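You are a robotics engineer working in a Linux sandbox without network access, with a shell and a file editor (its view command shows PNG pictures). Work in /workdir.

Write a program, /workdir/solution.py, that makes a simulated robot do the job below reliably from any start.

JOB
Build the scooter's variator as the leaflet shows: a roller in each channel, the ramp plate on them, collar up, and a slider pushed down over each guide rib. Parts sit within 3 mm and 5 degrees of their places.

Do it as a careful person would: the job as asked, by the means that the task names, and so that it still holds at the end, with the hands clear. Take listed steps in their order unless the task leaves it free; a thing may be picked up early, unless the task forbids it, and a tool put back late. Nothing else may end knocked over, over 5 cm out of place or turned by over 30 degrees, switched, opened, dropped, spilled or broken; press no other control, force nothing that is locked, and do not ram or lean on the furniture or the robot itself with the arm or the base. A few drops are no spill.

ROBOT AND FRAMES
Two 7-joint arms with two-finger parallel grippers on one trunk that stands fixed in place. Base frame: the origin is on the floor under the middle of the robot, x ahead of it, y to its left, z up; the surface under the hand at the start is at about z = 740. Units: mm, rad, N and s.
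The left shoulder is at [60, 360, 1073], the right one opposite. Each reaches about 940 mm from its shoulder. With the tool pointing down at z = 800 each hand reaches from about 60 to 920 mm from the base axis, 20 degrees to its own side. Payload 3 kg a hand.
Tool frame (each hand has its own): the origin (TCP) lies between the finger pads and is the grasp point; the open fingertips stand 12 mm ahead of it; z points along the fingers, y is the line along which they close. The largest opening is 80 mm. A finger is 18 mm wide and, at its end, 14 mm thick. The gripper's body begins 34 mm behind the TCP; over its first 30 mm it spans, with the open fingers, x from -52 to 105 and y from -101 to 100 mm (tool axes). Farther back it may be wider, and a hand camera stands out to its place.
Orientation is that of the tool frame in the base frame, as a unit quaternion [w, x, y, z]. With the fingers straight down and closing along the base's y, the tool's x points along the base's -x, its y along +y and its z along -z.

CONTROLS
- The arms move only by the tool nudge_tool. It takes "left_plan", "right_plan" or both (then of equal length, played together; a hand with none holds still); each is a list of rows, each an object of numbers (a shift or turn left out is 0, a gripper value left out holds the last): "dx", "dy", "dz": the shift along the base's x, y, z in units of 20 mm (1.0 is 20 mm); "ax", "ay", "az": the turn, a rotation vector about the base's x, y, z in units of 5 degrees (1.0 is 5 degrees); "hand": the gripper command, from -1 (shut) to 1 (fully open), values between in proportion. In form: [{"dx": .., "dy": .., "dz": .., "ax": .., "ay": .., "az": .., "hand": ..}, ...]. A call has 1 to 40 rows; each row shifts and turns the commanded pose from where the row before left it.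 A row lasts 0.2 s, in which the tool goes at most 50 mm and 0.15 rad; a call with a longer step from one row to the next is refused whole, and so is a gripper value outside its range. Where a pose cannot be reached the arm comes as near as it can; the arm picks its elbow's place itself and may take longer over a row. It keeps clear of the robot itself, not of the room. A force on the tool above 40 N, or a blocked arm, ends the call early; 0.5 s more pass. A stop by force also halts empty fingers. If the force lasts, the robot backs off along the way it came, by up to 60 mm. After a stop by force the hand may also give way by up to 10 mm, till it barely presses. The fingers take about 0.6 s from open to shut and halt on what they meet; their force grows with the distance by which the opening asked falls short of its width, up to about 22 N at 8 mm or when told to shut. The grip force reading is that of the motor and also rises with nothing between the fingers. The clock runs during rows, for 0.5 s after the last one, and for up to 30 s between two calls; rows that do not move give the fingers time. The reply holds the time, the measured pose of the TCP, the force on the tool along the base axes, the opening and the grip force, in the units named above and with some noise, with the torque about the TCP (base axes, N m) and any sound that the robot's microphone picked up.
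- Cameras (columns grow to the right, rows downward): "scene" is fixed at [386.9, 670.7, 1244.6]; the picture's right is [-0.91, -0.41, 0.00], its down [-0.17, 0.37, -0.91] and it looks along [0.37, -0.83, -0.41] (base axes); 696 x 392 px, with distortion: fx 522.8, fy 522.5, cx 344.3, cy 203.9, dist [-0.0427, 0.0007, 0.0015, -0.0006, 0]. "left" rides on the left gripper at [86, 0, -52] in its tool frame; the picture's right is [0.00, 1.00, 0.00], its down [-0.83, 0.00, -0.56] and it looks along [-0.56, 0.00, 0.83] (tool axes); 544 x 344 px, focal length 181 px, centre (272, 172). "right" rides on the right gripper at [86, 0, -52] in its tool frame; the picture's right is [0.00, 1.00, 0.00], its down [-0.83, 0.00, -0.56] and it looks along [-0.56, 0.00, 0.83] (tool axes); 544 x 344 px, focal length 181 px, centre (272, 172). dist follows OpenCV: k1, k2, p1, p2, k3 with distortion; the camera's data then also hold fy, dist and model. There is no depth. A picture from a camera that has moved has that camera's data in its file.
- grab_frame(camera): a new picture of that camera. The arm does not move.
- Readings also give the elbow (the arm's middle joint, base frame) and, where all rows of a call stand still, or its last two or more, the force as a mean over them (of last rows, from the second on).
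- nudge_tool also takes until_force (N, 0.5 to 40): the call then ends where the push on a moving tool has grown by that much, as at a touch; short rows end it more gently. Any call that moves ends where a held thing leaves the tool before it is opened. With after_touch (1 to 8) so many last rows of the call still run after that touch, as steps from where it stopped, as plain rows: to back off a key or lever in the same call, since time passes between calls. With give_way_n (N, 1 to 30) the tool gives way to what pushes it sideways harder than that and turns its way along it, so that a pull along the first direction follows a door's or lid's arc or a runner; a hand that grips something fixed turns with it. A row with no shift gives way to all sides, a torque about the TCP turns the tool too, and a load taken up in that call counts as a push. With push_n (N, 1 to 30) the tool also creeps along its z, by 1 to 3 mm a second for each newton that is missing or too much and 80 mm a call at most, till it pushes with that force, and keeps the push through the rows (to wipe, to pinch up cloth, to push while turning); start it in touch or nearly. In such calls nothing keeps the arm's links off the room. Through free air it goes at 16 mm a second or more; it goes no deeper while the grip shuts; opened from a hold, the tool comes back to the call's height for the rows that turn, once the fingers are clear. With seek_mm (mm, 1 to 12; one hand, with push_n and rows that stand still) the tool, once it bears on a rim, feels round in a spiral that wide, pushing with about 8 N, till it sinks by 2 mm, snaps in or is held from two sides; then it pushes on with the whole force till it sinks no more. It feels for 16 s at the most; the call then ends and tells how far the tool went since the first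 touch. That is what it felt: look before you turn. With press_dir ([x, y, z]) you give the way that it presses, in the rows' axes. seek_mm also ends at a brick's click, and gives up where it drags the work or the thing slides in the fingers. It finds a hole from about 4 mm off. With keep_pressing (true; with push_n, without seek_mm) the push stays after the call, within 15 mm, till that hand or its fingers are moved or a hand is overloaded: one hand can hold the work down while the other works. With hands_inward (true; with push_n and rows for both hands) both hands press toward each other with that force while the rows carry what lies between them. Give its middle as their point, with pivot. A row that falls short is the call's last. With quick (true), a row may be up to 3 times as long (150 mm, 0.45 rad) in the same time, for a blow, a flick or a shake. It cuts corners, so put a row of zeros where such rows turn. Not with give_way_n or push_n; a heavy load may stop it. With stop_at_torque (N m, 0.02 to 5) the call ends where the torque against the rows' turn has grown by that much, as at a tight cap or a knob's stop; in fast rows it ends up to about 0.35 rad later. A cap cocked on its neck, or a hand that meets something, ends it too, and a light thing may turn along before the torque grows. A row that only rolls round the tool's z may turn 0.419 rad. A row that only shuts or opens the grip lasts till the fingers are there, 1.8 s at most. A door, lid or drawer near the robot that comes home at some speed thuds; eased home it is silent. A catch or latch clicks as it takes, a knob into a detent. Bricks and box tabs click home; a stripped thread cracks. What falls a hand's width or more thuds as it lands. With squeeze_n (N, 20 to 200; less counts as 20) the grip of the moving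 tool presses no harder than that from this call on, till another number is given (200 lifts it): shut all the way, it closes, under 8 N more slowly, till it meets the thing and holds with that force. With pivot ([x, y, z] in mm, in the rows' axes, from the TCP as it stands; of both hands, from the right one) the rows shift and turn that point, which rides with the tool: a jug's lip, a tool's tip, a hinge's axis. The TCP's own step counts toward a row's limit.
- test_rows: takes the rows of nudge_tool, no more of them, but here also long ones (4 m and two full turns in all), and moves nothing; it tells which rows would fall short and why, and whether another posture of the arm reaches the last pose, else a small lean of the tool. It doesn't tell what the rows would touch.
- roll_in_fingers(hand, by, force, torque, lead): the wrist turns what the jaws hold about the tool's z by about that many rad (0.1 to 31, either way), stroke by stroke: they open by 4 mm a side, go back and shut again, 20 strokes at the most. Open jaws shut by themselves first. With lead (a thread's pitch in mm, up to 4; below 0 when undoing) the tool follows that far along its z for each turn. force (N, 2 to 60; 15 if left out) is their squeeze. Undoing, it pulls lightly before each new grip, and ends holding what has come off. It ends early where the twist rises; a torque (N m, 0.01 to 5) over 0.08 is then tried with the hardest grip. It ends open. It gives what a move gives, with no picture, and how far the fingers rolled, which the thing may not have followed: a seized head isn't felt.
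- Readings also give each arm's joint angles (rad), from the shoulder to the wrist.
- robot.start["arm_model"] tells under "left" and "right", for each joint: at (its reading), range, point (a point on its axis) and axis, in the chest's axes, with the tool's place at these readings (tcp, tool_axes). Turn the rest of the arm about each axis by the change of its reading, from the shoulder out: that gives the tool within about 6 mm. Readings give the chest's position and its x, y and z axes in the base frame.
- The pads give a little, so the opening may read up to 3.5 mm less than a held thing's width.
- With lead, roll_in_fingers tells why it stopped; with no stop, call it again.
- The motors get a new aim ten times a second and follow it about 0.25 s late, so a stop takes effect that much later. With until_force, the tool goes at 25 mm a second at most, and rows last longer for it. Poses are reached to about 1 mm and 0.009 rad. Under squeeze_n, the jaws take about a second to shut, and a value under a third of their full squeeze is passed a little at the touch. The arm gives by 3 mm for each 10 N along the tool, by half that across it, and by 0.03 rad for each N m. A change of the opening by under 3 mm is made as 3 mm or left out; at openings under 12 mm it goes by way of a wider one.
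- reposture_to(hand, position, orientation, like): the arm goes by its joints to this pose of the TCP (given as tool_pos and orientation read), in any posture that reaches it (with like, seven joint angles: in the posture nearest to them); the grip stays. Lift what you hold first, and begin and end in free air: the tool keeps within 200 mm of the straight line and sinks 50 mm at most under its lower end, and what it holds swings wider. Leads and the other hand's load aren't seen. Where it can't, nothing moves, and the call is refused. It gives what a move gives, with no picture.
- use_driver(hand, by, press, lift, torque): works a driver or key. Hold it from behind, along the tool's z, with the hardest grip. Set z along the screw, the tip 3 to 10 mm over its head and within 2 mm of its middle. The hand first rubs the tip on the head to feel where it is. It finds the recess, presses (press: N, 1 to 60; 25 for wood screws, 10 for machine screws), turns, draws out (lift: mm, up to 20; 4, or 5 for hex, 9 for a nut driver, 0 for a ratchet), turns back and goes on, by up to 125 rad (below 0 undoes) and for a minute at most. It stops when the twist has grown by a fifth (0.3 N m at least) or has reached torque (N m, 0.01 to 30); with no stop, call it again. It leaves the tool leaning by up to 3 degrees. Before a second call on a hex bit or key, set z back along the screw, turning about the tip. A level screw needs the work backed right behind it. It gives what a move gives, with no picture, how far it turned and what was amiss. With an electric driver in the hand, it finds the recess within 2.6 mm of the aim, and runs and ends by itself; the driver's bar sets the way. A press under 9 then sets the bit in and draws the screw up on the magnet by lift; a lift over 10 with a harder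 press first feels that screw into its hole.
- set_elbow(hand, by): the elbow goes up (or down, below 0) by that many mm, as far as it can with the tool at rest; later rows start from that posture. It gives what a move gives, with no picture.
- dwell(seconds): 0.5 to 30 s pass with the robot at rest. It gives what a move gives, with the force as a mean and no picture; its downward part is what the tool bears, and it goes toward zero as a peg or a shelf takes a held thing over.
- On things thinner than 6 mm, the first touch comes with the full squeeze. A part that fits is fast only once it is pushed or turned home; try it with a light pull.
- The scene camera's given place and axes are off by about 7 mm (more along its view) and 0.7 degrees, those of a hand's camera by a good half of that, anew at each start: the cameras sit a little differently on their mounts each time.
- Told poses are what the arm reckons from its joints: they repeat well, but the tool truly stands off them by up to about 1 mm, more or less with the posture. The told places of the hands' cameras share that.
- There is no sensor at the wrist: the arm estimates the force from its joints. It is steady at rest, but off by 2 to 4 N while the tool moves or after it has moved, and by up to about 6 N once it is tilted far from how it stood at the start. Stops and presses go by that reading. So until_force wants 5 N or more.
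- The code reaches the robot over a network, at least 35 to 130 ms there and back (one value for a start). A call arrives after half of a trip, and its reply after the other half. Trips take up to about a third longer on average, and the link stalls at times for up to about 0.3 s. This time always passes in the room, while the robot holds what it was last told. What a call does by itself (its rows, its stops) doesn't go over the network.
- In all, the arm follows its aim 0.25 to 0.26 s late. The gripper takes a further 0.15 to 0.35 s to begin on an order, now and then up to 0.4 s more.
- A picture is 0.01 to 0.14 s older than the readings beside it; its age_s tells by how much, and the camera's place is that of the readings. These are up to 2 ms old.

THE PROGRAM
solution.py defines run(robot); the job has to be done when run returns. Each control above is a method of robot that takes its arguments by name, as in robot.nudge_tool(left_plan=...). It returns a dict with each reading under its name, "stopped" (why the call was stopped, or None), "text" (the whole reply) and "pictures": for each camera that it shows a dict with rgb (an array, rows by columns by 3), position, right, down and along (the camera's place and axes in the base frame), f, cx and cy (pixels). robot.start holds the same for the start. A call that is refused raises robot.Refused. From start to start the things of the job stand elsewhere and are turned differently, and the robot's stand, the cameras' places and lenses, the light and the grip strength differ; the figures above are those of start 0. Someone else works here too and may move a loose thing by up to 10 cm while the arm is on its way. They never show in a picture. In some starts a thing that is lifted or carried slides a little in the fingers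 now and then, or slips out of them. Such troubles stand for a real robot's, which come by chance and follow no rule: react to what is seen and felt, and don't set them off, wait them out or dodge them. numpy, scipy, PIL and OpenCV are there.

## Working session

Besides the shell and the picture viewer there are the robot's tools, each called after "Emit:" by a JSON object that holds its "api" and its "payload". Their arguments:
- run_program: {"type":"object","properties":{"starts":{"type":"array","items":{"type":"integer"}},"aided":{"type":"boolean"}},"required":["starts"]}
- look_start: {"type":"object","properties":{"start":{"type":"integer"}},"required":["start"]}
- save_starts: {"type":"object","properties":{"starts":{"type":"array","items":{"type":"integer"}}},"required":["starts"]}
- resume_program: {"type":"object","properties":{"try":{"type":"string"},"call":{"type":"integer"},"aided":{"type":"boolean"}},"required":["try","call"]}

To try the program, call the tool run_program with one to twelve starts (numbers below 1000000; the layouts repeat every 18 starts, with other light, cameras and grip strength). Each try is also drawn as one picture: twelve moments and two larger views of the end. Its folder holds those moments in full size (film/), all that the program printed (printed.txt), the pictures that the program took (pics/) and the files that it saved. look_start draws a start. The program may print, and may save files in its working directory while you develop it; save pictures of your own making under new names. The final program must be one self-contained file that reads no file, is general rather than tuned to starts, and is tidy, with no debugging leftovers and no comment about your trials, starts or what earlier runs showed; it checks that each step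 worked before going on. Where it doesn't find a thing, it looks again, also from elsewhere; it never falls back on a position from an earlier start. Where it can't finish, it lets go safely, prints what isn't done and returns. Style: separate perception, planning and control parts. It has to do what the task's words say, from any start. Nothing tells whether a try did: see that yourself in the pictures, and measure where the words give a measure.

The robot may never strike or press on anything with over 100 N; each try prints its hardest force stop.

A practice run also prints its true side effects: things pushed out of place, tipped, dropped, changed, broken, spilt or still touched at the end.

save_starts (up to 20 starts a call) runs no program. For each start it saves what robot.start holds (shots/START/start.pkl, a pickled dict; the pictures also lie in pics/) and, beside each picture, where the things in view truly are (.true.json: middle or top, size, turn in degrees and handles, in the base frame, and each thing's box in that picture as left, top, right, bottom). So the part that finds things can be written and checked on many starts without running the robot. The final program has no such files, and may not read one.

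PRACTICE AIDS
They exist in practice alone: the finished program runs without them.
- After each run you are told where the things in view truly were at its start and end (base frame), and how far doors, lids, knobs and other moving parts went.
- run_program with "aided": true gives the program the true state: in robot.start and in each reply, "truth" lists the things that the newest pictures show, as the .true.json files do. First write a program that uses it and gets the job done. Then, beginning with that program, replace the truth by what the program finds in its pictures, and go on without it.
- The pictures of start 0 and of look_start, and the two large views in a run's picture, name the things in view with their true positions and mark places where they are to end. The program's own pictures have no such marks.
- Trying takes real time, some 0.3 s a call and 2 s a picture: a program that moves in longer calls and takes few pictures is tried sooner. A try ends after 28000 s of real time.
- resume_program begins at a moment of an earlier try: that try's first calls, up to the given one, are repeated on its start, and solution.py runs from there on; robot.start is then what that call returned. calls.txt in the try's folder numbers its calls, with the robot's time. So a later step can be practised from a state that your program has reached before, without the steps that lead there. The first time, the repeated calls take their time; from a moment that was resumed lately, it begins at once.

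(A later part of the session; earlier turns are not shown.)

```bash
cd /workdir && sed -n 1,520p solution.py
```

```text
"""Builds a scooter's variator: six rollers, the ramp plate and three guide sliders.

The file has five parts: the shapes of things, perception, planning, control, and the job.
Lengths are in mm and angles in degrees; a pose is a 4 x 4 matrix in the robot's base frame.
"""
import contextlib
import functools
import itertools
from dataclasses import dataclass

import cv2
import numpy as np
from scipy.optimize import linear_sum_assignment
from scipy.spatial import ConvexHull
from scipy.spatial.transform import Rotation

SIDES = ("left", "right")
UP = np.array([0.0, 0.0, 1.0])


class Setback(Exception):
    """A step did not work; the job takes stock and tries again."""


def turn(axis, degrees):
    """The pose that turns about "x", "y" or "z"."""
    out = np.eye(4)
    out[:3, :3] = Rotation.from_euler(axis, degrees, degrees=True).as_matrix()
    return out


def shift(x=0.0, y=0.0, z=0.0):
    out = np.eye(4)
    out[:3, 3] = x, y, z
    return out


def inverse(pose):
    out = np.zeros_like(pose)
    out[..., :3, :3] = np.swapaxes(pose[..., :3, :3], -1, -2)
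    out[..., :3, 3] = -np.einsum("...ji,...j->...i", pose[..., :3, :3], pose[..., :3, 3])
    out[..., 3, 3] = 1
    return out


def apply(pose, points):
    return np.asarray(points, float) @ pose[:3, :3].T + pose[:3, 3]


def moved_to(pose, position):
    out = pose.copy()
    out[:3, 3] = position
    return out


def twisted(pose, rotation_vector):
    """The pose turned about its own origin by a rotation vector (rad, base axes)."""
    out = pose.copy()
    out[:3, :3] = Rotation.from_rotvec(rotation_vector).as_matrix() @ pose[:3, :3]
    return out


def rotation_between(start, end):
    return Rotation.from_matrix(end[:3, :3] @ start[:3, :3].T).as_rotvec()


def unit(vectors):
    return vectors / (np.linalg.norm(vectors, axis=-1, keepdims=True) + 1e-12)


def angle_between(a, b):
    return np.degrees(np.arccos(np.clip(unit(a) @ unit(b), -1, 1)))


def yaw_of(pose):
    return np.degrees(np.arctan2(pose[1, 0], pose[0, 0]))


def wrapped(angle, period=360.0):
    return (angle + period / 2) % period - period / 2


def apart(a, b):
    """The level distance between two points."""
    return float(np.hypot(a[0] - b[0], a[1] - b[1]))


# --------------------------------------------------------------------------------------
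# Shapes
# --------------------------------------------------------------------------------------

def ring_points(radius, z, count=24, start=0.0, end=360.0):
    angles = np.radians(np.linspace(start, end, count, endpoint=end - start < 360))
    return np.stack([radius * np.cos(angles), radius * np.sin(angles), np.full(count, z)], 1)


def box_corners(xs, ys, zs):
    return np.array(list(itertools.product(xs, ys, zs)), float)


def ball_around(points):
    middle = (points.min(0) + points.max(0)) / 2
    return np.append(middle, np.sqrt(np.sum((points - middle) ** 2, 1).max()))


class Shape:
    """A thing's edges, as sample points with directions, and its bulk, as convex solids."""

    def __init__(self, spacing):
        self.spacing = spacing
        self.points, self.directions, self.lengths = np.zeros((0, 3)), np.zeros((0, 3)), np.zeros(0)
        self.corners, self.planes, self.balls = [], [], np.zeros((0, 4))

    def _add(self, points, directions, lengths):
        self.points = np.vstack([self.points, points])
        self.directions = np.vstack([self.directions, directions])
        self.lengths = np.append(self.lengths, np.broadcast_to(lengths, len(points)))

    def add_lines(self, *corners, at=np.eye(4)):
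        corners = apply(at, corners)
        for a, b in zip(corners, corners[1:]):
            length = np.linalg.norm(b - a)
            count = max(1, round(length / self.spacing))
            self._add(a + np.outer((np.arange(count) + 0.7) / (count + 0.4), b - a),
                      np.tile(unit(b - a), (count, 1)), length / count)

    def add_arc(self, radius, z, start=0.0, end=360.0, at=np.eye(4)):
        length = radius * np.radians(end - start)
        points = ring_points(radius, z, max(3, round(length / self.spacing)), start, end)
        self._add(apply(at, points), unit(np.cross(UP, points)) @ at[:3, :3].T, length / len(points))

    def add_solid(self, corners, at=np.eye(4)):
        corners = apply(at, corners)
        self.corners.append(corners)
        self.planes.append(np.unique(np.round(ConvexHull(corners).equations, 5), axis=0))
        self.balls = np.vstack([self.balls, ball_around(corners)])

    def add_cylinder(self, radius, bottom, top, at=np.eye(4)):
        self.add_solid(np.vstack([ring_points(radius, bottom), ring_points(radius, top)]), at)

    def add_shape(self, other, at=np.eye(4)):
        self._add(apply(at, other.points), other.directions @ at[:3, :3].T, other.lengths)
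        for corners in other.corners:
            self.add_solid(corners, at)

    def edges(self, eye):
        return self.points, self.directions, self.lengths

    def blocks(self, points, eye, skin=0.25):
        """Which lines of sight, from the eye to these points, pass through the bulk."""
        blocked = np.zeros(len(points), bool)
        ball = ball_around(points)
        sight, offsets = eye - ball[:3], self.balls[:, :3] - ball[:3]
        offsets = offsets - np.outer(np.clip(offsets @ sight / (sight @ sight), 0, 1), sight)
        for planes in itertools.compress(self.planes, np.hypot.reduce(offsets, 1) < self.balls[:, 3] + ball[3] + 1):
            depth = points @ planes[:, :3].T + planes[:, 3] + skin
            slope = (eye - points) @ planes[:, :3].T + 1e-9
            crossing = -depth / slope
            blocked |= np.where(slope < 0, crossing, 0).max(1) < np.where(slope > 0, crossing, 1).min(1)
        return blocked


class RollerShape(Shape):
    """A cylinder along y, whose outline depends on where it is seen from."""

    def __init__(self):
        super().__init__(1.8)
        lying = turn("x", 90)
        for s in (-1, 1):
            self.add_arc(ROLLER_RADIUS - 0.2, s * (ROLLER_LENGTH / 2 - 0.3), at=lying)
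            self.add_arc(ROLLER_CORE, s * (ROLLER_LENGTH / 2 - 0.1), at=lying)
        self.add_cylinder(ROLLER_RADIUS - 0.2, 0.2 - ROLLER_LENGTH / 2, ROLLER_LENGTH / 2 - 0.2, lying)

    def edges(self, eye):
        flank = np.arctan2(eye[2], eye[0]) + np.array([-1, 1]) * np.arccos(
            min(1.0, ROLLER_RADIUS / (np.hypot(eye[0], eye[2]) + 1e-6)))
        points = [(ROLLER_RADIUS * np.cos(a), y, ROLLER_RADIUS * np.sin(a))
                  for a in flank for y in np.linspace(-5.4, 5.4, 7)]
        return (np.vstack([self.points, points]), np.vstack([self.directions, [(0, 1, 0)] * 14]),
                np.append(self.lengths, [2.0] * 14))


# The pulley's origin is on its axis, level with the board; its ribs are at 0, 120 and 240 degrees.
CHANNEL_FLOOR, CHANNEL_TOP, CHANNEL_HALF_WIDTH = 34.7, 43.55, 7.7
HUB_TOP, RIM_TOP, POST_TOP, RIB_TOP = 49.4, 55.0, 66.0, 67.0
PULLEY_RADIUS, RIM_INSIDE, RIM_OUTSIDE, PEDESTAL_RADIUS = 54.2, 46.1, 50.05, 37.0
EAVES_HEIGHT, EAVES_SLOPE = 32.8, 0.25      # the pulley's underside is a cone, which overhangs its pedestal
ROLLER_RADIUS, ROLLER_LENGTH, ROLLER_CORE = 9.0, 14.0, 6.6
PLATE_RADIUS, PLATE_THICKNESS, COLLAR_RADIUS, COLLAR_BORE, COLLAR_TOP = 45.1, 3.0, 14.05, 7.5, 14.6
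BOARD_SIZE, BOARD_THICKNESS = (540.0, 300.0), 14.0
CRADLE_HEIGHT, PLATE_STAND_HEIGHT = 14.0, 10.0
PLATE_SEAT = CHANNEL_FLOOR + 2 * ROLLER_RADIUS
ROLLER_SEATS = [turn("z", a) @ shift(26.4, 0, CHANNEL_FLOOR + ROLLER_RADIUS) for a in range(30, 360, 60)]
SLIDER_SEATS = [turn("z", a) @ shift(38.3, 0, PLATE_SEAT + PLATE_THICKNESS) for a in (0, 120, 240)]


def pulley_shape(covered):
    """Once the plate covers the pulley, its bright edge outdoes the rim's inner one and serves in its stead."""
    shape = Shape(3.0)
    for radius, z in ((RIM_OUTSIDE, RIM_TOP), (PULLEY_RADIUS, EAVES_HEIGHT), (16.9, HUB_TOP), (12.75, HUB_TOP),
                      (5.0, POST_TOP), (7.0, POST_TOP - 2.1)):
        shape.add_arc(radius, z)
    if covered:
        shape.add_shape(PLATE, shift(z=PLATE_SEAT))
    else:
        shape.add_arc(RIM_INSIDE, RIM_TOP)
    shape.add_solid(np.vstack([ring_points(RIM_OUTSIDE, CHANNEL_FLOOR), ring_points(PULLEY_RADIUS, EAVES_HEIGHT),
                               ring_points(15, EAVES_HEIGHT - EAVES_SLOPE * (PULLEY_RADIUS - 15))]))
    shape.add_cylinder(16.9, 24, HUB_TOP)
    shape.add_shape(PEDESTAL)
    shape.add_solid(np.vstack([ring_points(7, 40), ring_points(7, POST_TOP - 2.1), ring_points(5, POST_TOP)]))
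    for start in range(0, 360, 15):
        shape.add_solid(np.vstack([ring_points(r, z, 2, start - 1, start + 16)
                                   for r in (RIM_INSIDE + 0.3, RIM_OUTSIDE) for z in (33, RIM_TOP)]))
    for angle in range(30, 360, 60):
        at, half = turn("z", angle), CHANNEL_HALF_WIDTH
        for y in (-half, half):
            shape.add_lines((17, y, CHANNEL_TOP), (38, y, CHANNEL_TOP), at=at)
            shape.add_lines((17, y, CHANNEL_FLOOR), (30.15, y, CHANNEL_FLOOR), (45.5, y, 47.6), at=at)
        shape.add_lines((30.15, -half, CHANNEL_FLOOR), (30.15, half, CHANNEL_FLOOR), at=at)
        shape.add_arc(RIM_INSIDE, 48.0, angle - 7, angle + 7)
        shape.add_arc(RIM_INSIDE, CHANNEL_TOP, angle + 13, angle + 47)
        shape.add_solid(box_corners((30.15, 46), (-half, half), [CHANNEL_FLOOR]).tolist()
                        + [(46, -half, 48), (46, half, 48)], at)
        shape.add_solid([(x, y, z) for x, y in ((2 * half, 0), (45.7, -17.5), (45.7, 17.5))
                         for z in (33, CHANNEL_TOP)], turn("z", angle + 30))
    for angle in (0, 120, 240):
        at = turn("z", angle)
        for s in (-1, 1):
            shape.add_lines((39.1, 2.05 * s, CHANNEL_TOP), (39.1, 2.05 * s, 61.5), (39.1, 0.68 * s, RIB_TOP),
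                            (47.1, 0.68 * s, RIB_TOP), (47.1, 2.05 * s, 61.5), (47.1, 2.05 * s, RIM_TOP), at=at)
        shape.add_solid(np.vstack([box_corners((39.1, 47.1), (-2.05, 2.05), (40, 61.5)),
                                   box_corners((39.1, 47.1), (-0.68, 0.68), [RIB_TOP])]), at)
    return shape


def pedestal_shape():
    shape = Shape(3.0)
    shape.add_cylinder(PEDESTAL_RADIUS, 0, 8)
    shape.add_cylinder(15, 8, 24)
    return shape


def plate_shape():
    """The origin is in the middle of the underside; the notches are at 0, 120 and 240 degrees."""
    shape, top = Shape(2.0), PLATE_THICKNESS
    for radius, z in ((COLLAR_RADIUS, COLLAR_TOP), (COLLAR_BORE, COLLAR_TOP), (COLLAR_RADIUS, 4.4)):
        shape.add_arc(radius, z)
    shape.add_cylinder(COLLAR_RADIUS, 0, COLLAR_TOP)
    for angle in (0, 120, 240):
        at = turn("z", angle)
        shape.add_arc(PLATE_RADIUS, top, angle + 11, angle + 109)
        shape.add_lines((44.4, -6.65, top), (33.45, -6.65, top), (33.45, 6.65, top), (44.4, 6.65, top), at=at)
        shape.add_solid(box_corners((0, 33.45), (-7.5, 7.5), (0, top)), at)
        shape.add_solid(np.vstack([np.vstack([ring_points(PLATE_RADIUS, z, 12, 8.5, 111.5), (3.84, 6.65, z)])
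                                   for z in (0, top)]), at)
    return shape


def slider_shape():
    """The origin is in the middle; the wide head is up and the slot opens toward x."""
    def outline(back, half, z):
        return [(back, -half, z), (6, -half, z), (6, -2.5, z), (0.2, -2.5, z),
                (0.2, 2.5, z), (6, 2.5, z), (6, half, z), (back, half, z), (back, -half, z)]

    shape = Shape(1.5)
    top, neck = outline(-6, 8.45, 8.5), outline(-6, 8.45, -0.1)
    foot, ankle, sole = outline(-4, 6, -0.1), outline(-4, 6, -6.1), outline(-2.5, 4.3, -8.5)
    shape.add_lines(*top)
    shape.add_lines(*sole)
    shape.add_lines(neck[6], neck[7], neck[0], neck[1])
    for i in (1, 6):
        shape.add_lines(neck[i], foot[i])
    for i in (0, 1, 6, 7):
        shape.add_lines(top[i], neck[i])
        shape.add_lines(foot[i], ankle[i], sole[i])
    for i in (2, 3, 4, 5):
        shape.add_lines(top[i], sole[i])
    for i, s in ((3, -1), (4, 1)):
        shape.add_lines(top[i], (0.2, 8.45 * s, 8.5), (0.2, 8.45 * s, -0.1))
    shape.add_solid(box_corners((-6, 0.2), (-8.45, 8.45), (-0.1, 8.5)))
    shape.add_solid(np.vstack([box_corners((-4, 0.2), (-6, 6), (-6.1, 8)),
                               box_corners((-2.5, 0.2), (-4.3, 4.3), [-8.5])]))
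    for s in (-1, 1):
        shape.add_solid(box_corners((-6, 6), (2.5 * s, 8.45 * s), (-0.1, 8.5)))
        shape.add_solid(np.vstack([box_corners((-4, 6), (2.5 * s, 6 * s), (-6.1, 8)),
                                   box_corners((-2.5, 6), (2.5 * s, 4.3 * s), [-8.5])]))
    return shape


def board_shape():
    """The origin is in the middle of the top face, which carries three pegs."""
    shape, (x, y) = Shape(10.0), np.array(BOARD_SIZE) / 2
    shape.add_lines((-x, -y, 0), (x, -y, 0), (x, y, 0), (-x, y, 0), (-x, -y, 0))
    shape.add_solid(box_corners((-x, x), (-y, y), (-BOARD_THICKNESS, 0)))
    for at in (shift(105, -61.2) @ turn("z", 90), shift(164, -65), shift(211, -65)):
        shape.add_solid(box_corners((-4.2, 4.2), (-2, 2), (0, 9)), at)
    return shape


def cradle_shape():
    """The block that a roller rests on, in the frame of that roller."""
    shape = Shape(2.0)
    shape.add_solid(box_corners((-9.8, 9.8), (-6, 6), (-CRADLE_HEIGHT, -6)))
    return shape


FINGER_LINES = (((8.3, 0.5, 9.5), (8.3, 13.5, 9.71)), ((8.5, 14.45, 9.0), (8.7, 14.53, -5.5)),
                ((8.5, 9.6, 9.0), (8.7, 9.44, -5.4)), ((-8.7, 0.4, -5.65), (-8.7, 8.5, -6.08)),
                ((8.9, 15.51, -6.12), (10.4, 25.48, -23.32), (10.4, 25.23, -33.7)),
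                ((-8.7, 7.83, -6.2), (-10.2, 16.57, -21.14), (-10.4, 11.7, -24.4), (-10.4, 11.7, -28.5)),
                ((8.9, 8.05, -6.43), (10.4, 17.46, -23.07)),
                ((10.4, 16.5, -23.35), (10.4, 11.6, -23.3), (10.4, 11.43, -33.7)))


def finger_shape(gap):
    """Both fingers, in the tool frame."""
    shape = Shape(2.0)
    for s in (-1, 1):
        at = shift(y=s * gap / 2) @ np.diag([1.0, s, 1, 1])
        for line in FINGER_LINES:
            shape.add_lines(*line, at=at)
        shape.add_solid(np.vstack([box_corners((-8.8, 8.8), (0, 14.6), (-6, 9.5)),
                                   box_corners((-6, 6), (0, 14.6), [12])]), at)
        shape.add_solid(np.vstack([box_corners((-9, 9), (8, 15.5), [-6]),
                                   box_corners((-10.5, 10.5), (11.5, 25.5), (-23, -40))]), at)
    return shape


BOARD, CRADLE, PEDESTAL = board_shape(), cradle_shape(), pedestal_shape()
PLATE, ROLLER, SLIDER = plate_shape(), RollerShape(), slider_shape()
PULLEY, COVERED_PULLEY = pulley_shape(covered=False), pulley_shape(covered=True)

# The ways a part can rest on a level surface: its turn, and the height of its origin.
SLIDER_RESTS = [shift(z=8.5), shift(z=6) @ turn("y", -90), shift(z=6) @ turn("y", 90),
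                shift(z=8.5) @ turn("x", 90), shift(z=8.5) @ turn("x", -90), shift(z=8.5) @ turn("x", 180)]
ROLLER_RESTS = [shift(z=ROLLER_RADIUS), shift(z=ROLLER_LENGTH / 2) @ turn("x", 90)]


# --------------------------------------------------------------------------------------
# Perception: cameras and the fitting of shapes to pictures
# --------------------------------------------------------------------------------------

NOMINAL_MOUNT = shift(86.4, 0, -52.4) @ turn("y", -34.27) @ turn("z", 90)
NOMINAL_WOOD = np.array([0.19, -0.36, 0.0])     # the board's tone in a camera without a colour cast
HAND_ROW, GAMMA = 326, 2.2
FIXED = 1e-3


class View:
    """A picture of a hand camera, with the tool's pose and the opening at that moment."""

    def __init__(self, picture, tool, gap, mount, side=None, wood=NOMINAL_WOOD):
        self.side, self.rgb = side, np.asarray(picture["rgb"])
        self.smooth = cv2.GaussianBlur(self.rgb.astype(np.float32), (0, 0), 0.6)
        self.light = cv2.GaussianBlur((self.rgb.astype(np.float32) / 100) ** GAMMA, (0, 0), 0.6)
        self.focal, self.centre = picture["f"], np.array([picture["cx"], picture["cy"]])
        self.tool, self.gap, self.mount, self.wood = tool, gap, mount, wood
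        self.fingers = finger_shape(gap)

    @property
    def camera(self):
        return self.tool @ self.mount

    @property
    def eye(self):
        return self.camera[:3, 3]

    def project(self, points):
        local = apply(inverse(self.camera), points)
        return self.centre + self.focal * local[..., :2] / np.maximum(local[..., 2:], 1e-3)

    def rays(self, pixels):
        flat = (np.asarray(pixels, float) - self.centre) / self.focal
        return np.concatenate([flat, np.ones_like(flat[..., :1])], -1) @ self.camera[:3, :3].T

    def inside(self, pixels, border=3):
        return ((pixels[..., 0] > border) & (pixels[..., 0] < self.rgb.shape[1] - border)
                & (pixels[..., 1] > border) & (pixels[..., 1] < HAND_ROW))

    def hidden(self, points, blockers):
        """Which points lie outside the picture, or behind the fingers or a (shape, pose) of blockers."""
        out = ~self.inside(self.project(points))
        for shape, pose in [(self.fingers, self.tool), *blockers]:
            back = inverse(pose)
            out |= shape.blocks(apply(back, points), apply(back, self.eye), skin=-0.6)
        return out

    def cover(self, things, grow=0):
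        """The pixels that these (shape, pose) pairs fill."""
        mask = np.zeros(self.rgb.shape[:2], np.uint8)
        for shape, pose in things:
            for corners in shape.corners:
                corners = apply(pose, corners)
                if ((corners - self.eye) @ self.camera[:3, 2]).min() > 5:
                    outline = cv2.convexHull(np.int32((self.project(corners) - 0.5) * 16))
                    cv2.fillConvexPoly(mask, outline, 1, shift=4)
        return cv2.dilate(mask, np.ones((2 * grow + 1,) * 2, np.uint8)) > 0

    def clear(self, things=(), grow=2):
        """The pixels that show neither the hand nor these things."""
        mask = ~self.cover([(self.fingers, self.tool), *things], grow)
        mask[HAND_ROW:] = False
        return mask


def sample(image, pixels, interpolation=cv2.INTER_LINEAR):
    pixels = np.clip(pixels - 0.5, -9999, 9999).astype(np.float32)
    return cv2.remap(image, pixels[..., 0], pixels[..., 1], interpolation)


def seen_edges(view, shape, pose, blockers=()):
    """The shape's visible edge points: places, pixels, normals in the picture, lengths in pixels."""
    eye = apply(inverse(pose), view.eye)
    points, directions, lengths = shape.edges(eye)
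    places = apply(pose, points)
    if blockers is None:
        keep = view.inside(view.project(places))
    else:
        keep = ~shape.blocks(points, eye) & ~view.hidden(places, blockers)
    places, directions = places[keep], directions[keep] @ pose[:3, :3].T
    pixels = view.project(places)
    along = (view.project(places + 0.05 * directions) - pixels) / 0.05
    return places, pixels, unit(along[:, ::-1] * [-1, 1]), lengths[keep] * np.linalg.norm(along, axis=1)


def edge_profiles(view, pixels, normals, span):
    """Along each normal, in quarter pixels: the step in light, which blur does not shift, and its contrast."""
    steps = np.arange(-span - 0.75, span + 0.76, 0.25)
    line = pixels[:, None] + steps[:, None] * normals[:, None]
    across = normals[:, None, ::-1] * [-1, 1]
    light = sum(sample(view.light, line + k * across, cv2.INTER_CUBIC) for k in (-0.8, 0, 0.8)) / 3
    rise = np.linalg.norm(light[:, 4:] - light[:, :-4], axis=2) / np.sqrt(3)
    return steps[2:-2], rise, 100 / GAMMA * rise / (np.abs(light[:, 2:-2]).mean(2) + 0.02) ** 0.7


def nearest_edges(view, pixels, normals, span):
    """How far along each normal the likeliest edge lies, and how much to trust it (0 to 1)."""
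    steps, rise, contrast = edge_profiles(view, pixels, normals, span)
    peaks = (rise[:, 1:-1] >= rise[:, 2:]) & (rise[:, 1:-1] > rise[:, :-2])
    merit = peaks * np.sqrt(contrast[:, 1:-1]) * np.exp(-0.5 * (steps[1:-1] / (0.6 * span)) ** 2)
    best, rows = merit.argmax(1) + 1, np.arange(len(pixels))
    before, peak, after = (rise[rows, best + k] for k in (-1, 0, 1))
    fine = np.clip(0.125 * (before - after) / (before - 2 * peak + after - 1e-9), -0.25, 0.25)
    return steps[best] + fine, (merit.max(1) > 0) * np.clip((contrast[rows, best] - 2.5) / 9.0, 0, 1)


@dataclass
class Fit:
    pose: np.ndarray
    support: float      # the share of the visible edges that the pictures bear out
    length: float       # the length of those edges in pixels

    @property
    def merit(self):
        """Edges that are borne out count for a pose, and missing ones against it."""
        return self.length * (1 - 0.35 / max(self.support, 1e-3))


def fit_shape(shape, guess, views, freedom, spans=(4, 3, 2, 1.5, 1.5), blockers=(), frame=np.eye(4),
              start=None):
    """Moves a shape till its edges lie on those in the pictures.

    freedom tells how far it may well be from the guess: three shifts along, and three turns about,
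    the axes of frame. With blockers None, nothing counts as hidden.
    """
    pose = guess if start is None else start
    axes = frame[:3, :3]
    stiffness = 1 / np.r_[freedom[:3], np.radians(freedom[3:])] ** 2
    support = length = 0.0
    for span in spans:
        slopes, misses, trusts, lengths = [], [], [], []
        for view in views:
            places, pixels, normals, sizes = seen_edges(view, shape, pose, blockers)
            if not len(places):
                continue
            miss, trust = nearest_edges(view, pixels, normals, span)
            camera = view.camera[:3, :3]
            local = np.c_[view.focal * normals, -np.sum(normals * (pixels - view.centre), 1)]
            slope = (local / ((places - view.eye) @ camera[:, 2:])) @ camera.T
            slopes.append(np.c_[slope @ axes, np.cross(places - pose[:3, 3], slope) @ axes])
            misses.append(miss)
            trusts.append(trust)
            lengths.append(sizes)
        if not slopes:
            return Fit(pose, 0.0, 0.0)
        slope, miss, trust, sizes = map(np.concatenate, (slopes, misses, trusts, lengths))
        strayed = np.r_[(pose[:3, 3] - guess[:3, 3]) @ axes, rotation_between(guess, pose) @ axes]
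        step = np.zeros(6)
        for _ in range(6):
            weight = trust * np.minimum(sizes / 3, 1) / 0.5 ** 2
            weight = weight / (1 + ((miss - slope @ step) / (0.25 * span)) ** 2)
            step = np.linalg.solve(slope.T @ (slope * weight[:, None]) + np.diag(stiffness),
                                   slope.T @ (weight * miss) - stiffness * strayed)
        pose = shift(*(axes @ step[:3])) @ twisted(pose, axes @ step[3:])
        length = float(np.sum(sizes * trust * np.exp(-0.5 * ((miss - slope @ step) / 0.6) ** 2)))
        support = length / sizes.sum()
    return Fit(pose, support, length)


def search_shape(shape, guesses, views, reach, freedom, blockers=(), finalists=10):
    """The best fit among many guesses, each of which may be off by the reach across the level."""
    steps = np.linspace(-reach, reach, 2 * int(reach / 0.8) + 1)
    offsets = box_corners(steps, steps, [0])
    scores = np.zeros((len(guesses), len(offsets)))
    for view in views:
        across, down = (cv2.Sobel(view.smooth, -1, *order, scale=1 / 8) for order in ((1, 0), (0, 1)))
        tensor = np.dstack([(a * b).mean(-1) for a, b in ((across, across), (across, down), (down, down))])
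        tensor = cv2.GaussianBlur(tensor, (0, 0), 1.0)
        for score, guess in zip(scores, guesses):
            places, pixels, normals, sizes = seen_edges(view, shape, guess, blockers)
            if len(places):
                slides = view.project(guess[:3, 3] + offsets) - view.project(guess[:3, 3])
                xx, xy, yy = np.moveaxis(sample(tensor, pixels + slides[:, None]), -1, 0)
                (c, s) = normals.T
                lead = (xx - yy) * (c * c - s * s) + 4 * xy * c * s
                score += (np.clip(np.sqrt(np.maximum(lead, 0)) / 6, 0, 1) - 0.35) @ sizes
    fits = [fit_shape(shape, shift(*offsets[scores[i].argmax()]) @ guesses[i], views, freedom, (3, 2, 1.5, 1.5),
                      blockers)
            for i in np.argsort(-scores.max(1))[:finalists]]
```

```bash
cd /workdir && sed -n 520,1020p solution.py
```

```text
            for i in np.argsort(-scores.max(1))[:finalists]]
    return sorted(fits, key=lambda fit: -fit.merit)


def calibrate_mount(views):
    """The camera's true pose in the tool frame, from how the fingers appear at one opening."""
    picture = dict(rgb=np.mean([v.rgb ** GAMMA for v in views], 0) ** (1 / GAMMA), f=views[0].focal,
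                   cx=views[0].centre[0], cy=views[0].centre[1])
    view = View(picture, np.eye(4), np.mean([v.gap for v in views]), NOMINAL_MOUNT)
    fingers = Shape(2.0)
    fingers.points = apply(inverse(NOMINAL_MOUNT), view.fingers.points)
    fingers.directions = view.fingers.directions @ NOMINAL_MOUNT[:3, :3]
    fingers.lengths = view.fingers.lengths
    fits = [fit_shape(fingers, NOMINAL_MOUNT, [view], (3, 3, 5, 0.5, 0.5, 0.8), (9, 6, 4, 3), None,
                      NOMINAL_MOUNT, NOMINAL_MOUNT @ shift(*offset))
            for offset in itertools.product((-6, -2, 2, 6), (-6, -2, 2, 6), (-10, -5, 0, 5, 10))]
    best = fit_shape(fingers, NOMINAL_MOUNT, [view], (3, 3, 5, 0.5, 0.5, 0.8), (3, 2, 1.5, 1.5), None,
                     NOMINAL_MOUNT, max(fits, key=lambda fit: fit.support).pose)
    return NOMINAL_MOUNT @ inverse(best.pose) @ NOMINAL_MOUNT, best.support


# --------------------------------------------------------------------------------------
# Perception: finding things by colour in several pictures at once
# --------------------------------------------------------------------------------------

BENCH_HEIGHT = 740.0
BENCH_TONE = np.array([-0.36, 0.13])     # less the board's


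def raw_tones(view):
    """Per pixel the logarithms of red over green, blue over green and brightness."""
    logs = np.log(view.smooth + 4)
    return np.dstack([logs[..., 0] - logs[..., 1], logs[..., 2] - logs[..., 1], logs.mean(-1)])


def calibrate_wood(view):
    """The board's tone in this camera, whatever its cast: a common tone that has the bench's for a partner."""
    step, reach = 0.01, 0.4
    hues = raw_tones(view)[..., :2].reshape(-1, 2) - NOMINAL_WOOD[:2]
    bins = np.arange(-reach, reach + step, step)
    wood, bench = (cv2.GaussianBlur(np.histogram2d(*(hues - offset).T, bins=(bins, bins))[0], (0, 0), 2.5)
                   for offset in (0, BENCH_TONE))
    best = np.unravel_index((wood * np.sqrt(bench)).argmax(), wood.shape)
    return NOMINAL_WOOD + np.append(bins[list(best)] + step / 2, 0)


def tones(view, board=None):
    """The tones of the pixels, less the board's."""
    image = raw_tones(view)
    if board is not None:
        grid = box_corners(*(np.linspace(-0.48, 0.48, 25) * size for size in BOARD_SIZE), [0])
        pixels = view.project(apply(board, grid))
        found = image[tuple(pixels[view.inside(pixels)].astype(int).T[::-1])]
        found = found[np.linalg.norm((found - view.wood)[:, :2], axis=1) < 0.2]
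        if len(found) > 10:
            return (image - np.median(found, 0)).astype(np.float32)
    return (image - view.wood - [0, 0, np.median(image[..., 2])]).astype(np.float32)


def ramp(values, zero, one):
    return np.clip((values - zero) / (one - zero), 0, 1)


def near_tone(image, red, blue, spread):
    return ramp(np.hypot(image[..., 0] - red, image[..., 1] - blue), 1.5 * spread, spread)


def is_wood(image):
    return near_tone(image, 0, 0, 0.12)


def is_bench(image):
    return near_tone(image, *BENCH_TONE, 0.08)


def is_grey(image):
    return near_tone(image, -0.14, 0.29, 0.09)


def is_white(image):
    return is_grey(image) * ramp(image[..., 2], -0.1, 0.1)


def is_slate(image):
    return is_grey(image) * ramp(image[..., 2], -0.1, -0.3)


def is_gold(image):
    return ramp(image[..., 1], -0.2, -0.35) * ramp(image[..., 0], -0.35, -0.2)


def is_brass(image):
    """From close by, the plate's highlights are white."""
    return np.maximum(is_gold(image), ramp(image[..., 2], 0.15, 0.3))


def is_dark(image):
    return (1 - is_gold(image)) * ramp(image[..., 2], 0.15, -0.05)


def is_green(image):
    return ramp(image[..., 0], -0.48, -0.63) * ramp(image[..., 1], 0.2, 0.1)


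def is_green_or_gold(image):
    """A roller is green around a brass core, which is most of what shows when it stands on end."""
    return np.maximum(is_green(image), is_gold(image))


def stands_out(view, shape, pose):
    """Whether the pixels that this thing would fill differ from those around it, as they do even in deep shade."""
    image, inside = tones(view), view.cover([(shape, pose)]) & view.clear()
    around = view.cover([(shape, pose)], 7) & view.clear([(shape, pose)])
    return not (inside.any() and around.any()) or np.linalg.norm(
        np.median(image[inside], 0) - np.median(image[around], 0)) > 0.3


def disc(radius):
    return cv2.getStructuringElement(cv2.MORPH_ELLIPSE, (2 * int(radius) + 1,) * 2)


class Overview:
    """Several views laid over each other on a level grid, where each votes on what is there."""

    CELL = 1.5

    def __init__(self, views, board, centre, half_size):
        self.views, self.images = views, [tones(view, board) for view in views]
        axes = [np.arange(c - half, c + half, self.CELL) for c, half in zip(centre, half_size)]
        self.places = np.stack(np.meshgrid(*axes, indexing="ij"), -1)

    def vote(self, judge, height, things=()):
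        """The mean verdict on the points at this height, of the views that show them past these things."""
        points = np.dstack([self.places, np.full(self.places.shape[:2], height)])
        total, weights = 0.0, 1e-3
        for view, image in zip(self.views, self.images):
            pixels = view.project(points)
            shown = sample(view.clear(things).astype(np.float32), pixels) * view.inside(pixels)
            weight = shown * (200 / np.linalg.norm(points - view.eye, axis=-1)) ** 2
            total, weights = total + weight * judge(sample(image, pixels)), weights + weight
        return (total / weights).astype(np.float32)

    def peaks(self, votes, size, least):
        """The places, best first, where a patch of that size gets at least that mean vote."""
        kernel = disc(size / 2 / self.CELL).astype(np.float32)
        merit = cv2.filter2D(votes, -1, kernel / kernel.sum())
        merit = cv2.GaussianBlur(merit, (0, 0), size / 8 / self.CELL)
        found = []
        while merit.max() >= least and len(found) < 20:
            best = np.unravel_index(merit.argmax(), merit.shape)
            found.append((self.places[best], float(merit[best])))
            merit[np.linalg.norm(self.places - self.places[best], axis=-1) < size + 4] = 0
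        return found

    def patches(self, mask):
        """The places in each connected part of the mask, the largest first."""
        count, labels = cv2.connectedComponents(mask.astype(np.uint8))
        sizes = np.bincount(labels.ravel())
        return [self.places[labels == i] for i in 1 + np.argsort(-sizes[1:])[:40]]


# --------------------------------------------------------------------------------------
# Perception: the work place and the parts in it
# --------------------------------------------------------------------------------------

SHAPES = {"roller": ROLLER, "plate": PLATE, "slider": SLIDER}
SEATS = {"roller": ROLLER_SEATS, "plate": [shift(z=PLATE_SEAT)], "slider": SLIDER_SEATS}
RESTS = {"roller": ROLLER_RESTS + [shift(z=CRADLE_HEIGHT)], "slider": SLIDER_RESTS}
YAWS = {"roller": range(0, 180, 15), "plate": range(0, 120, 8), "slider": range(0, 360, 10)}
TUMBLES = {"roller": [turn("x", angle) for angle in (0, 25, 50, 90)], "slider": SLIDER_RESTS}
# How a small part shows from afar: its colour, the height and size of the patch, and the vote that it gets at least.
LOOKS = {"roller": (is_green_or_gold, 12, 12, 0.3), "slider": (is_slate, 9, 14, 0.2)}
# Points on top of a seated roller and plate, and points all over the plate's face.
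ROLLER_MARKS, PLATE_MARKS = box_corners((-3, 0, 3), (-4, 0, 4), [8.6]), ring_points(25, PLATE_THICKNESS)
FACE_MARKS = np.vstack([ring_points(radius, PLATE_THICKNESS + 0.7, int(2 * radius), angle + notch, angle + 120 - notch)
                        for radius in np.arange(15.5, 43) for angle in (0, 120, 240)
                        for notch in [np.degrees(np.arcsin(7.5 / radius)) * (radius > 32.7)]])
SEAT_PLAY = {"roller": (0.5, 0.5, 0.3, 2, FIXED, 2), "plate": (1, 1, 2, 3, 3, 3), "slider": (1, 1, 1.5, 3, 3, 3)}
# How far from its seat, in mm and degrees, a seated part may seem to be, and what share of its edges may be missing.
SEAT_LIMITS = {"roller": (2.5, 10, 0.64), "plate": (2.5, 4, 0.48), "slider": (3.2, 7, 0.64)}
# How far a part can slide and turn between the fingers, along and about the tool's axes.
HELD_PLAY = {"roller": (1.5, 0.3, 5, FIXED, 12, FIXED), "plate": (2, 0.3, 5, 2, 6, 12),
             "slider": (3, 0.3, 5, FIXED, 12, FIXED)}
LEAST_SUPPORT, GOOD_SUPPORT, LEAST_PRESENCE = 0.3, 0.55, 0.4
LEAFLET_WIDTH, LEAFLET_DEPTH, LEAFLET_HEIGHT = 420.0, 180.0, 270.0


def block(corners, at=np.eye(4)):
    """A thing of which only the bulk matters."""
    shape = Shape(10.0)
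    shape.add_solid(corners)
    return shape, at


def find_board(views):
    """The board's pose; its y points away from the robot."""
    level = BENCH_HEIGHT + BOARD_THICKNESS
    overview = Overview(views, None, (780, 0), (330, 560))
    wood = cv2.morphologyEx(np.uint8(overview.vote(is_wood, level) > 0.5), cv2.MORPH_OPEN, disc(4))
    for patch in overview.patches(wood)[:3]:
        centre, size, angle = cv2.minAreaRect(np.float32(patch))
        if np.abs(np.sort(size) - sorted(BOARD_SIZE)).max() < 40:
            yaw = wrapped(angle + 90 * (size[0] > size[1]), 180) - 90
            fit = fit_shape(BOARD, shift(*centre, level) @ turn("z", yaw), views,
                            (6, 6, 3, FIXED, FIXED, 2), (7, 5, 3, 2, 2))
            if fit.support > LEAST_SUPPORT:
                return fit.pose
    raise Setback("the board is not in sight")


def find_bench(overview, board):
    """The bench, and walls that keep the hand from whatever stands beside it."""
    top = overview.vote(lambda layer: is_bench(layer) + is_wood(layer), board[2, 3] - BOARD_THICKNESS) > 0.5
    places = overview.patches(cv2.morphologyEx(np.uint8(top), cv2.MORPH_OPEN, disc(8)))[0]
    x, y, _ = apply(inverse(board), np.c_[places, np.zeros(len(places))]).T
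    front, left, right = y.min() - 4, x.min() - 4, x.max() + 4
    return [block(box_corners((left, right), (front, 800), (-60, -BOARD_THICKNESS)), board),
            *(block(box_corners(xs, (front + 150, 800), (-60, 300)), board)
              for xs in ((left - 400, left - 100), (right + 100, right + 400)))]


def find_leaflet(overview, board):
    """The leaflet's stand, as a ramp that rises from its lower edge."""
    level = board[2, 3] - BOARD_THICKNESS
    behind = (overview.places - board[:2, 3]) @ board[:2, 1] > BOARD_SIZE[1] / 2
    white = (overview.vote(is_white, level, [(BOARD, board)]) > 0.6) & behind
    patches = [patch for patch in overview.patches(cv2.morphologyEx(np.uint8(white), cv2.MORPH_OPEN, disc(2)))
               if len(patch) > 300]
    if not patches:
        return []
    hull = cv2.approxPolyDP(cv2.convexHull(np.float32(np.vstack(patches))), 3, True)[:, 0]
    start, end = max(zip(hull, np.roll(hull, -1, 0)), key=lambda edge: edge[0][1] - edge[1][1])
    length = apart(start, end)
    half = max(length, 2 * LEAFLET_WIDTH - length) / 2 + 10
    at = shift(*(start + end) / 2, level) @ turn("z", np.degrees(np.arctan2(*(end - start)[::-1])))
    return [block(np.vstack([box_corners((-half, half), (-4, 300), [0]),
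                             box_corners((-half, half), (LEAFLET_DEPTH - 4, 300), [LEAFLET_HEIGHT])]), at)]


def find_pulley(overview, board):
    for place, _ in overview.peaks(overview.vote(is_grey, board[2, 3] + 45), 2 * RIM_OUTSIDE, 0.3):
        if on_board(board, place, 0):
            guesses = [shift(*place, board[2, 3]) @ turn("z", yaw) for yaw in range(0, 120, 8)]
            fit = search_shape(PULLEY, guesses, overview.views, 8, (3, 3, 2, FIXED, FIXED, 5), finalists=5)[0]
            if fit.support > LEAST_SUPPORT:
                return fit.pose
    raise Setback("the pulley is not in sight")


def on_board(board, places, margin):
    """Whether these places lie on the board, widened by the margin."""
    local = (np.asarray(places)[..., :2] - board[:2, 3]) @ board[:2, :2]
    return np.all(np.abs(local) < np.array(BOARD_SIZE) / 2 + margin, -1)


def clearest_views(views, place, things, count=3):
    """The nearest views that show what is at this place past these things."""
    around = place + ring_points(6, 0, 8)
    return sorted(views, key=lambda view: np.linalg.norm(view.eye - place)
                  + 1000 * view.hidden(around, things).mean())[:count]


def locate(kind, place, views, board, things):
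    """The best fit of a part that rests, in any of its ways, on the board or the bench near that place."""
    floors = [board[2, 3]] * bool(on_board(board, place, 8))
    floors += [board[2, 3] - BOARD_THICKNESS] * (not on_board(board, place, -2))
    blockers = [(shape, pose) for shape, pose in things if apart(pose[:3, 3], place) < 150] + [(BOARD, board)]
    guesses = [shift(*place[:2], floor) @ turn("z", yaw) @ rest
               for floor in floors for rest in RESTS[kind] for yaw in YAWS[kind]]
    views = clearest_views(views, np.append(place[:2], floors[0] + 16), blockers)
    return search_shape(SHAPES[kind], guesses, views, 6, (2, 2, 0.5, FIXED, FIXED, 6), blockers,
                        finalists=16 if kind == "slider" else 8)[0]


def golden_disc(place, views, board, things):
    """The pose, near that place, of a disc of the plate's size that is gold inside its rim and not gold outside."""
    verdicts = []
    for view in views:
        image = tones(view, board)
        doubtful = ~view.clear(things) | (image[..., 2] > 0.25)
        verdicts.append(cv2.GaussianBlur(np.maximum(is_gold(image), np.float32(0.5 * doubtful)), (0, 0), 1.5))
    rims = np.vstack([ring_points(PLATE_RADIUS + margin, PLATE_THICKNESS / 2, 30) for margin in (-3, 3)])
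    best = np.array([[*place[:2], board[2, 3] + 30, 0, 0, 0]])
    for spread in np.geomspace(1, 0.02, 12):
        tried = np.random.normal(best[np.random.randint(len(best), size=3000)],
                                 spread * np.array([20, 20, 25, 0.5, 0.5, 0]))
        points = rims @ Rotation.from_rotvec(-tried[:, 3:]).as_matrix() + tried[:, None, :3]
        votes = sum(np.where(view.inside(pixels := view.project(points)), sample(verdict, pixels), 0.5)
                    for view, verdict in zip(views, verdicts))
        best = tried[np.argsort(votes @ np.repeat([-1, 1], 30))[:40]]
    return twisted(shift(*best[0, :3]), best[0, 3:])


def locate_plate(place, views, board, things, more_guesses=()):
    """The best fit of the plate, at any height and tilt near that place."""
    rough = golden_disc(place, views, board, things)
    views = clearest_views(views, rough[:3, 3] + 16 * UP, things)
    fit = search_shape(PLATE, [*(rough @ turn("z", yaw) for yaw in YAWS["plate"]), *more_guesses], views, 2.4,
                       (3, 3, 3, 4, 4, 6), things, finalists=6)[0]
    if angle_between(fit.pose[:3, 2], UP) < 2:
        level = shift(*fit.pose[:3, 3]) @ turn("z", yaw_of(fit.pose))
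        return fit_shape(PLATE, level, views, (2, 2, 2, FIXED, FIXED, 3), (3, 2, 1.5, 1.5), things)
    return fit


def locate_fallen(kind, place, views, terrain, things, more_guesses=()):
    """The best fit of a part that has fallen onto other things near that place, and lies there any way up."""
    guesses = np.array([shift(*(place[:2] + offset[:2])) @ turn("z", yaw) @ tumble for tumble in TUMBLES[kind]
                        for yaw in range(0, 360, 15)
                        for offset in box_corners((-3, 0, 3), (-3, 0, 3), [0])])
    guesses[:, 2, 3] -= terrain.room_under(guesses, skin_points(np.vstack(SHAPES[kind].corners), 2), 0)
    blockers = [(shape, pose) for shape, pose in things if apart(pose[:3, 3], place) < 100]
    return search_shape(SHAPES[kind], [*guesses, *more_guesses], views, 1.6, (2, 2, 2, 10, 10, 10), blockers, 24)[0]


def locate_held(kind, held, view):
    """A held part's pose in the tool frame, which stays as given unless the view shows that the part has slid."""
    shape, expected = SHAPES[kind], view.tool @ held
    firm = fit_shape(shape, expected, [view], np.ones(6), frame=view.tool)
    starts = [shift(z=-drop) @ twisted(expected, np.radians(angle) * axis)
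              for drop in (0, 2, 4, 6) for angle in range(-20, 21, 4) for axis in (UP, view.tool[:3, 1])]
    slid = max((fit_shape(shape, expected, [view], HELD_PLAY[kind], (3, 2, 1.5, 1.5), frame=view.tool, start=start)
                for start in starts), key=lambda fit: fit.support)
    return inverse(view.tool) @ slid.pose if slid.support > max(firm.support + 0.2, GOOD_SUPPORT) else held


@dataclass(eq=False)
class Part:
    kind: str
    pose: np.ndarray
    seen_by: str = None     # the hand that has seen it from close by where it now lies

    @property
    def middle(self):
        return apply(self.pose, (0, 0, COLLAR_TOP / 2 if self.kind == "plate" else 0))


class Scene:
    """What is where: the furniture, the pulley with what is seated in it, and the loose parts."""

    def __init__(self, views):
        self.board = find_board(views)
        overview = Overview(views, self.board, self.board[:2, 3], (300, 560))
        self.pulley = find_pulley(overview, self.board)
        self.board[2, 3] = (self.board[2, 3] + self.pulley[2, 3]) / 2
        room = find_bench(overview, self.board) + find_leaflet(overview, self.board)
        heights = Terrain(room).height(overview.places, 8)
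        in_reach = np.min([np.linalg.norm(overview.places - at[:2], axis=-1) for at in SHOULDERS.values()], 0) < 930
        self.open_places = in_reach * (heights < self.board[2, 3]) * cv2.erode(np.uint8(heights > 0), disc(16))
        self.ground = Terrain(room + [(BOARD, self.board)])
        self.stands, self.loose, self.seated, self.vain_places = [], [], {}, []

    def free_seats(self, kind):
        return [number for number in range(len(SEATS[kind])) if (kind, number) not in self.seated]

    def parts(self, kind):
        return [part for part in self.loose if part.kind == kind]

    def in_pulley(self, part):
        foot = self.pulley[:3, 3]
        return apart(part.middle, foot) < RIM_OUTSIDE and part.middle[2] > foot[2] + CHANNEL_FLOOR

    def missing(self, kind):
        return max(0, len(self.free_seats(kind)) - len(self.parts(kind)))

    def is_vacant(self, pose, but=None):
        return all(np.linalg.norm((pose - part.pose)[:3, 3]) > 10 for part in self.loose if part is not but)

    def assembly(self):
        return [(PULLEY, self.pulley)] + [(SHAPES[kind], self.pulley @ pose) for (kind, _), pose in self.seated.items()]

    def things(self, *without):
        loose = [(SHAPES[part.kind], part.pose) for part in self.loose if part not in without]
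        return self.assembly() + self.stands + loose

    def terrain(self, *without):
        return Terrain(self.things(*without), self.ground)

    def free_cradles(self):
        return [pose for shape, pose in self.stands if shape is CRADLE
                and all(apart(pose[:3, 3], part.pose[:3, 3]) > 20 for part in self.loose)]

    def note_stand(self, part):
        """A roller or the plate that lies above the board shows where its stand is."""
        place, height = part.pose[:3, 3], part.pose[2, 3] - self.board[2, 3]
        if part.kind == "roller" and abs(height - CRADLE_HEIGHT) < 2:
            stand = CRADLE, part.pose
        elif part.kind == "plate" and abs(height - PLATE_STAND_HEIGHT) < 3 and angle_between(part.pose[:3, 2], UP) < 2:
            stand = block(np.vstack([ring_points(26, 0), ring_points(26, -PLATE_STAND_HEIGHT)]), part.pose)
        else:
            return
        self.stands = [other for other in self.stands if apart(other[1][:3, 3], place) > 15] + [stand]

    def find_loose(self, views):
        """Finds anew the parts on the board and the bench; a known one that does not show wants a closer look."""
        overview = Overview(views, self.board, self.board[:2, 3], (300, 560))
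        level, known, self.loose = self.board[2, 3], [part for part in self.loose if not self.in_pulley(part)], []
        if self.missing("plate"):
            votes = np.maximum(*(overview.vote(is_gold, level + height) for height in (13, RIM_TOP)))
            fits = [locate_plate(place, views, self.board, self.assembly())
                    for place, _ in overview.peaks(votes * self.open_places, 80, 0.25)[:3]]
            self.adopt("plate", [(fit.support, fit.pose) for fit in fits if fit.support > LEAST_SUPPORT], known)
        off_axis = np.linalg.norm(overview.places - self.pulley[:2, 3], axis=-1)
        beside = self.open_places * (off_axis > PEDESTAL_RADIUS + 3)
        for kind, (judge, height, size, least) in LOOKS.items():
            if not self.missing(kind):
                continue
            screens = self.assembly() + [(SHAPES[part.kind], part.pose) for part in self.loose]
            votes = np.maximum(overview.vote(judge, level + height, screens) * on_board(self.board, overview.places, 6),
                               overview.vote(judge, level + height - BOARD_THICKNESS, screens + [(BOARD, self.board)]))
            fits = [(vote, locate(kind, place, views, self.board, screens))
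                    for place, vote in overview.peaks(votes * beside, size, least)[:self.missing(kind) + 3]]
            self.adopt(kind, [(vote * fit.support, fit.pose) for vote, fit in fits], known)
        self.loose += [Part(part.kind, part.pose) for part in known
                       if self.is_vacant(part.pose) and (part.kind != "plate" or self.missing("plate"))]

    def adopt(self, kind, sightings, known):
        """Takes the likeliest of these (likelihood, pose) pairs for the parts that are missing."""
        def trust(sighting):
            return sighting[0] * 0.3 ** sum(apart(place, sighting[1][:3, 3]) < 12 for place in self.vain_places)

        for likelihood, pose in sorted(sightings, key=trust, reverse=True):
            if self.missing(kind) and self.is_vacant(pose):
                same = [part for part in known if part.kind == kind and apart(part.pose[:3, 3], pose[:3, 3]) < 4]
                self.loose.append(same[0] if same else Part(kind, pose))
                if likelihood > LEAST_SUPPORT:
                    self.note_stand(self.loose[-1])

    def find_fallen(self, kind, views):
        """Finds parts that lie in the pulley but not in a seat: rollers before the plate is in, sliders after."""
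        if (kind == "slider") != (("plate", 0) in self.seated):
            return
        judge, size = is_green_or_gold if kind == "roller" else is_dark, LOOKS[kind][2]
        overview = Overview(views, self.board, self.pulley[:2, 3], (50 + size,) * 2)
        votes = overview.vote(judge, self.pulley[2, 3] + SEATS[kind][0][2, 3] + 8,
                              [thing for thing in self.assembly() if thing[0] is SHAPES[kind]])
        votes *= np.linalg.norm(overview.places - self.pulley[:2, 3], axis=-1) < RIM_INSIDE - 2
        fits = []
        for place, _ in overview.peaks(votes, size, 0.55)[:self.missing(kind) + 3]:
            unseated = [shift(z=z) @ self.pulley @ SEATS[kind][number] for number in self.free_seats(kind)
                        for z in range(3, 16, 2) if apart((self.pulley @ SEATS[kind][number])[:3, 3], place) < 12]
            fits.append(locate_fallen(kind, place, views, self.terrain(), self.things(), unseated))
        for fit in sorted(fits, key=lambda fit: -fit.merit):
            borne_out = (fit.support > 1.4 * LEAST_SUPPORT if kind == "roller" else fit.support > LEAST_SUPPORT
                         and self.presence(kind, fit.pose, views, self.things()) > LEAST_PRESENCE)
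            if borne_out and self.missing(kind) and all(
                    np.linalg.norm((fit.pose - pose)[:3, 3]) > 10 for _, pose in self.things()):
                self.loose.append(Part(kind, fit.pose, views[0].side))

    def shown_closely(self, part, views):
        around = part.middle + ring_points(10, 0, 8)
        return all(np.linalg.norm(view.eye - part.pose[:3, 3]) < 135
                   and not view.hidden(around, self.things(part)).any() for view in views)

    def refine(self, part, views):
        """Fits a part anew in close views, and tells whether it is still there."""
        unsure = [other for other in self.loose if other is part or not other.seen_by]
        kind, others = part.kind, self.things(*unsure)
        if kind == "plate":
            fit = locate_plate(part.pose[:3, 3], views, self.board, others, [part.pose])
        else:
            fit = locate(kind, part.pose[:3, 3], views, self.board, others)
            if fit.support < GOOD_SUPPORT:
                tilted = locate_fallen(kind, fit.pose[:3, 3], views, self.terrain(*unsure), others)
                fit = tilted if tilted.support > fit.support + 0.12 else fit
        there = self.is_vacant(fit.pose, part) and self.bears_out(kind, fit, views, others)
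        if there:
            part.pose, part.seen_by = fit.pose, views[0].side
            self.note_stand(part)
        return there

    def bears_out(self, kind, fit, views, others):
        """Whether close views show a part where this fit puts it.

        The board's edge can mimic a part's edges and a shadow its contrast, so it takes two signs.
        """
        if kind == "roller":
            marks = fit.pose[:3, 3] + box_corners(*[(-5, -2.5, 0, 2.5, 5)] * 3)
            return fit.support > GOOD_SUPPORT or self.colour_share(is_green, marks, views, []) > 0.15
        shape, judge = SHAPES[kind], is_slate if kind == "slider" else is_brass
        return sum([fit.support > LEAST_SUPPORT, all(stands_out(view, shape, fit.pose) for view in views),
                    self.colour_share(judge, apply(fit.pose, 0.7 * shape.points), views, others) > 0.07]) >= 2

    def forget(self, part):
        """Drops a part that is not where it seemed to be; sightings near that place count for less from now on."""
        self.loose.remove(part)
        self.vain_places.append(part.pose[:3, 3])

    def confirm(self, part, views):
        """Fits a part anew in the last views before it is taken, and tells whether it can still be there."""
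        shape, others = SHAPES[part.kind], self.things(part)
        views = [view for view in views if seen_edges(view, shape, part.pose, others)[3].sum()
                 > 0.6 * seen_edges(view, shape, part.pose)[3].sum()]
        if not views:
            return True
        fit = fit_shape(shape, part.pose, views, (3, 3, 2 if len(views) > 1 else 0.3, FIXED, FIXED, 4),
                        (5, 4, 3, 2, 1.5, 1.5), others)
        if fit.support > LEAST_SUPPORT:
            part.pose = fit.pose
        return fit.support > LEAST_SUPPORT or stands_out(views[0], shape, part.pose)
```

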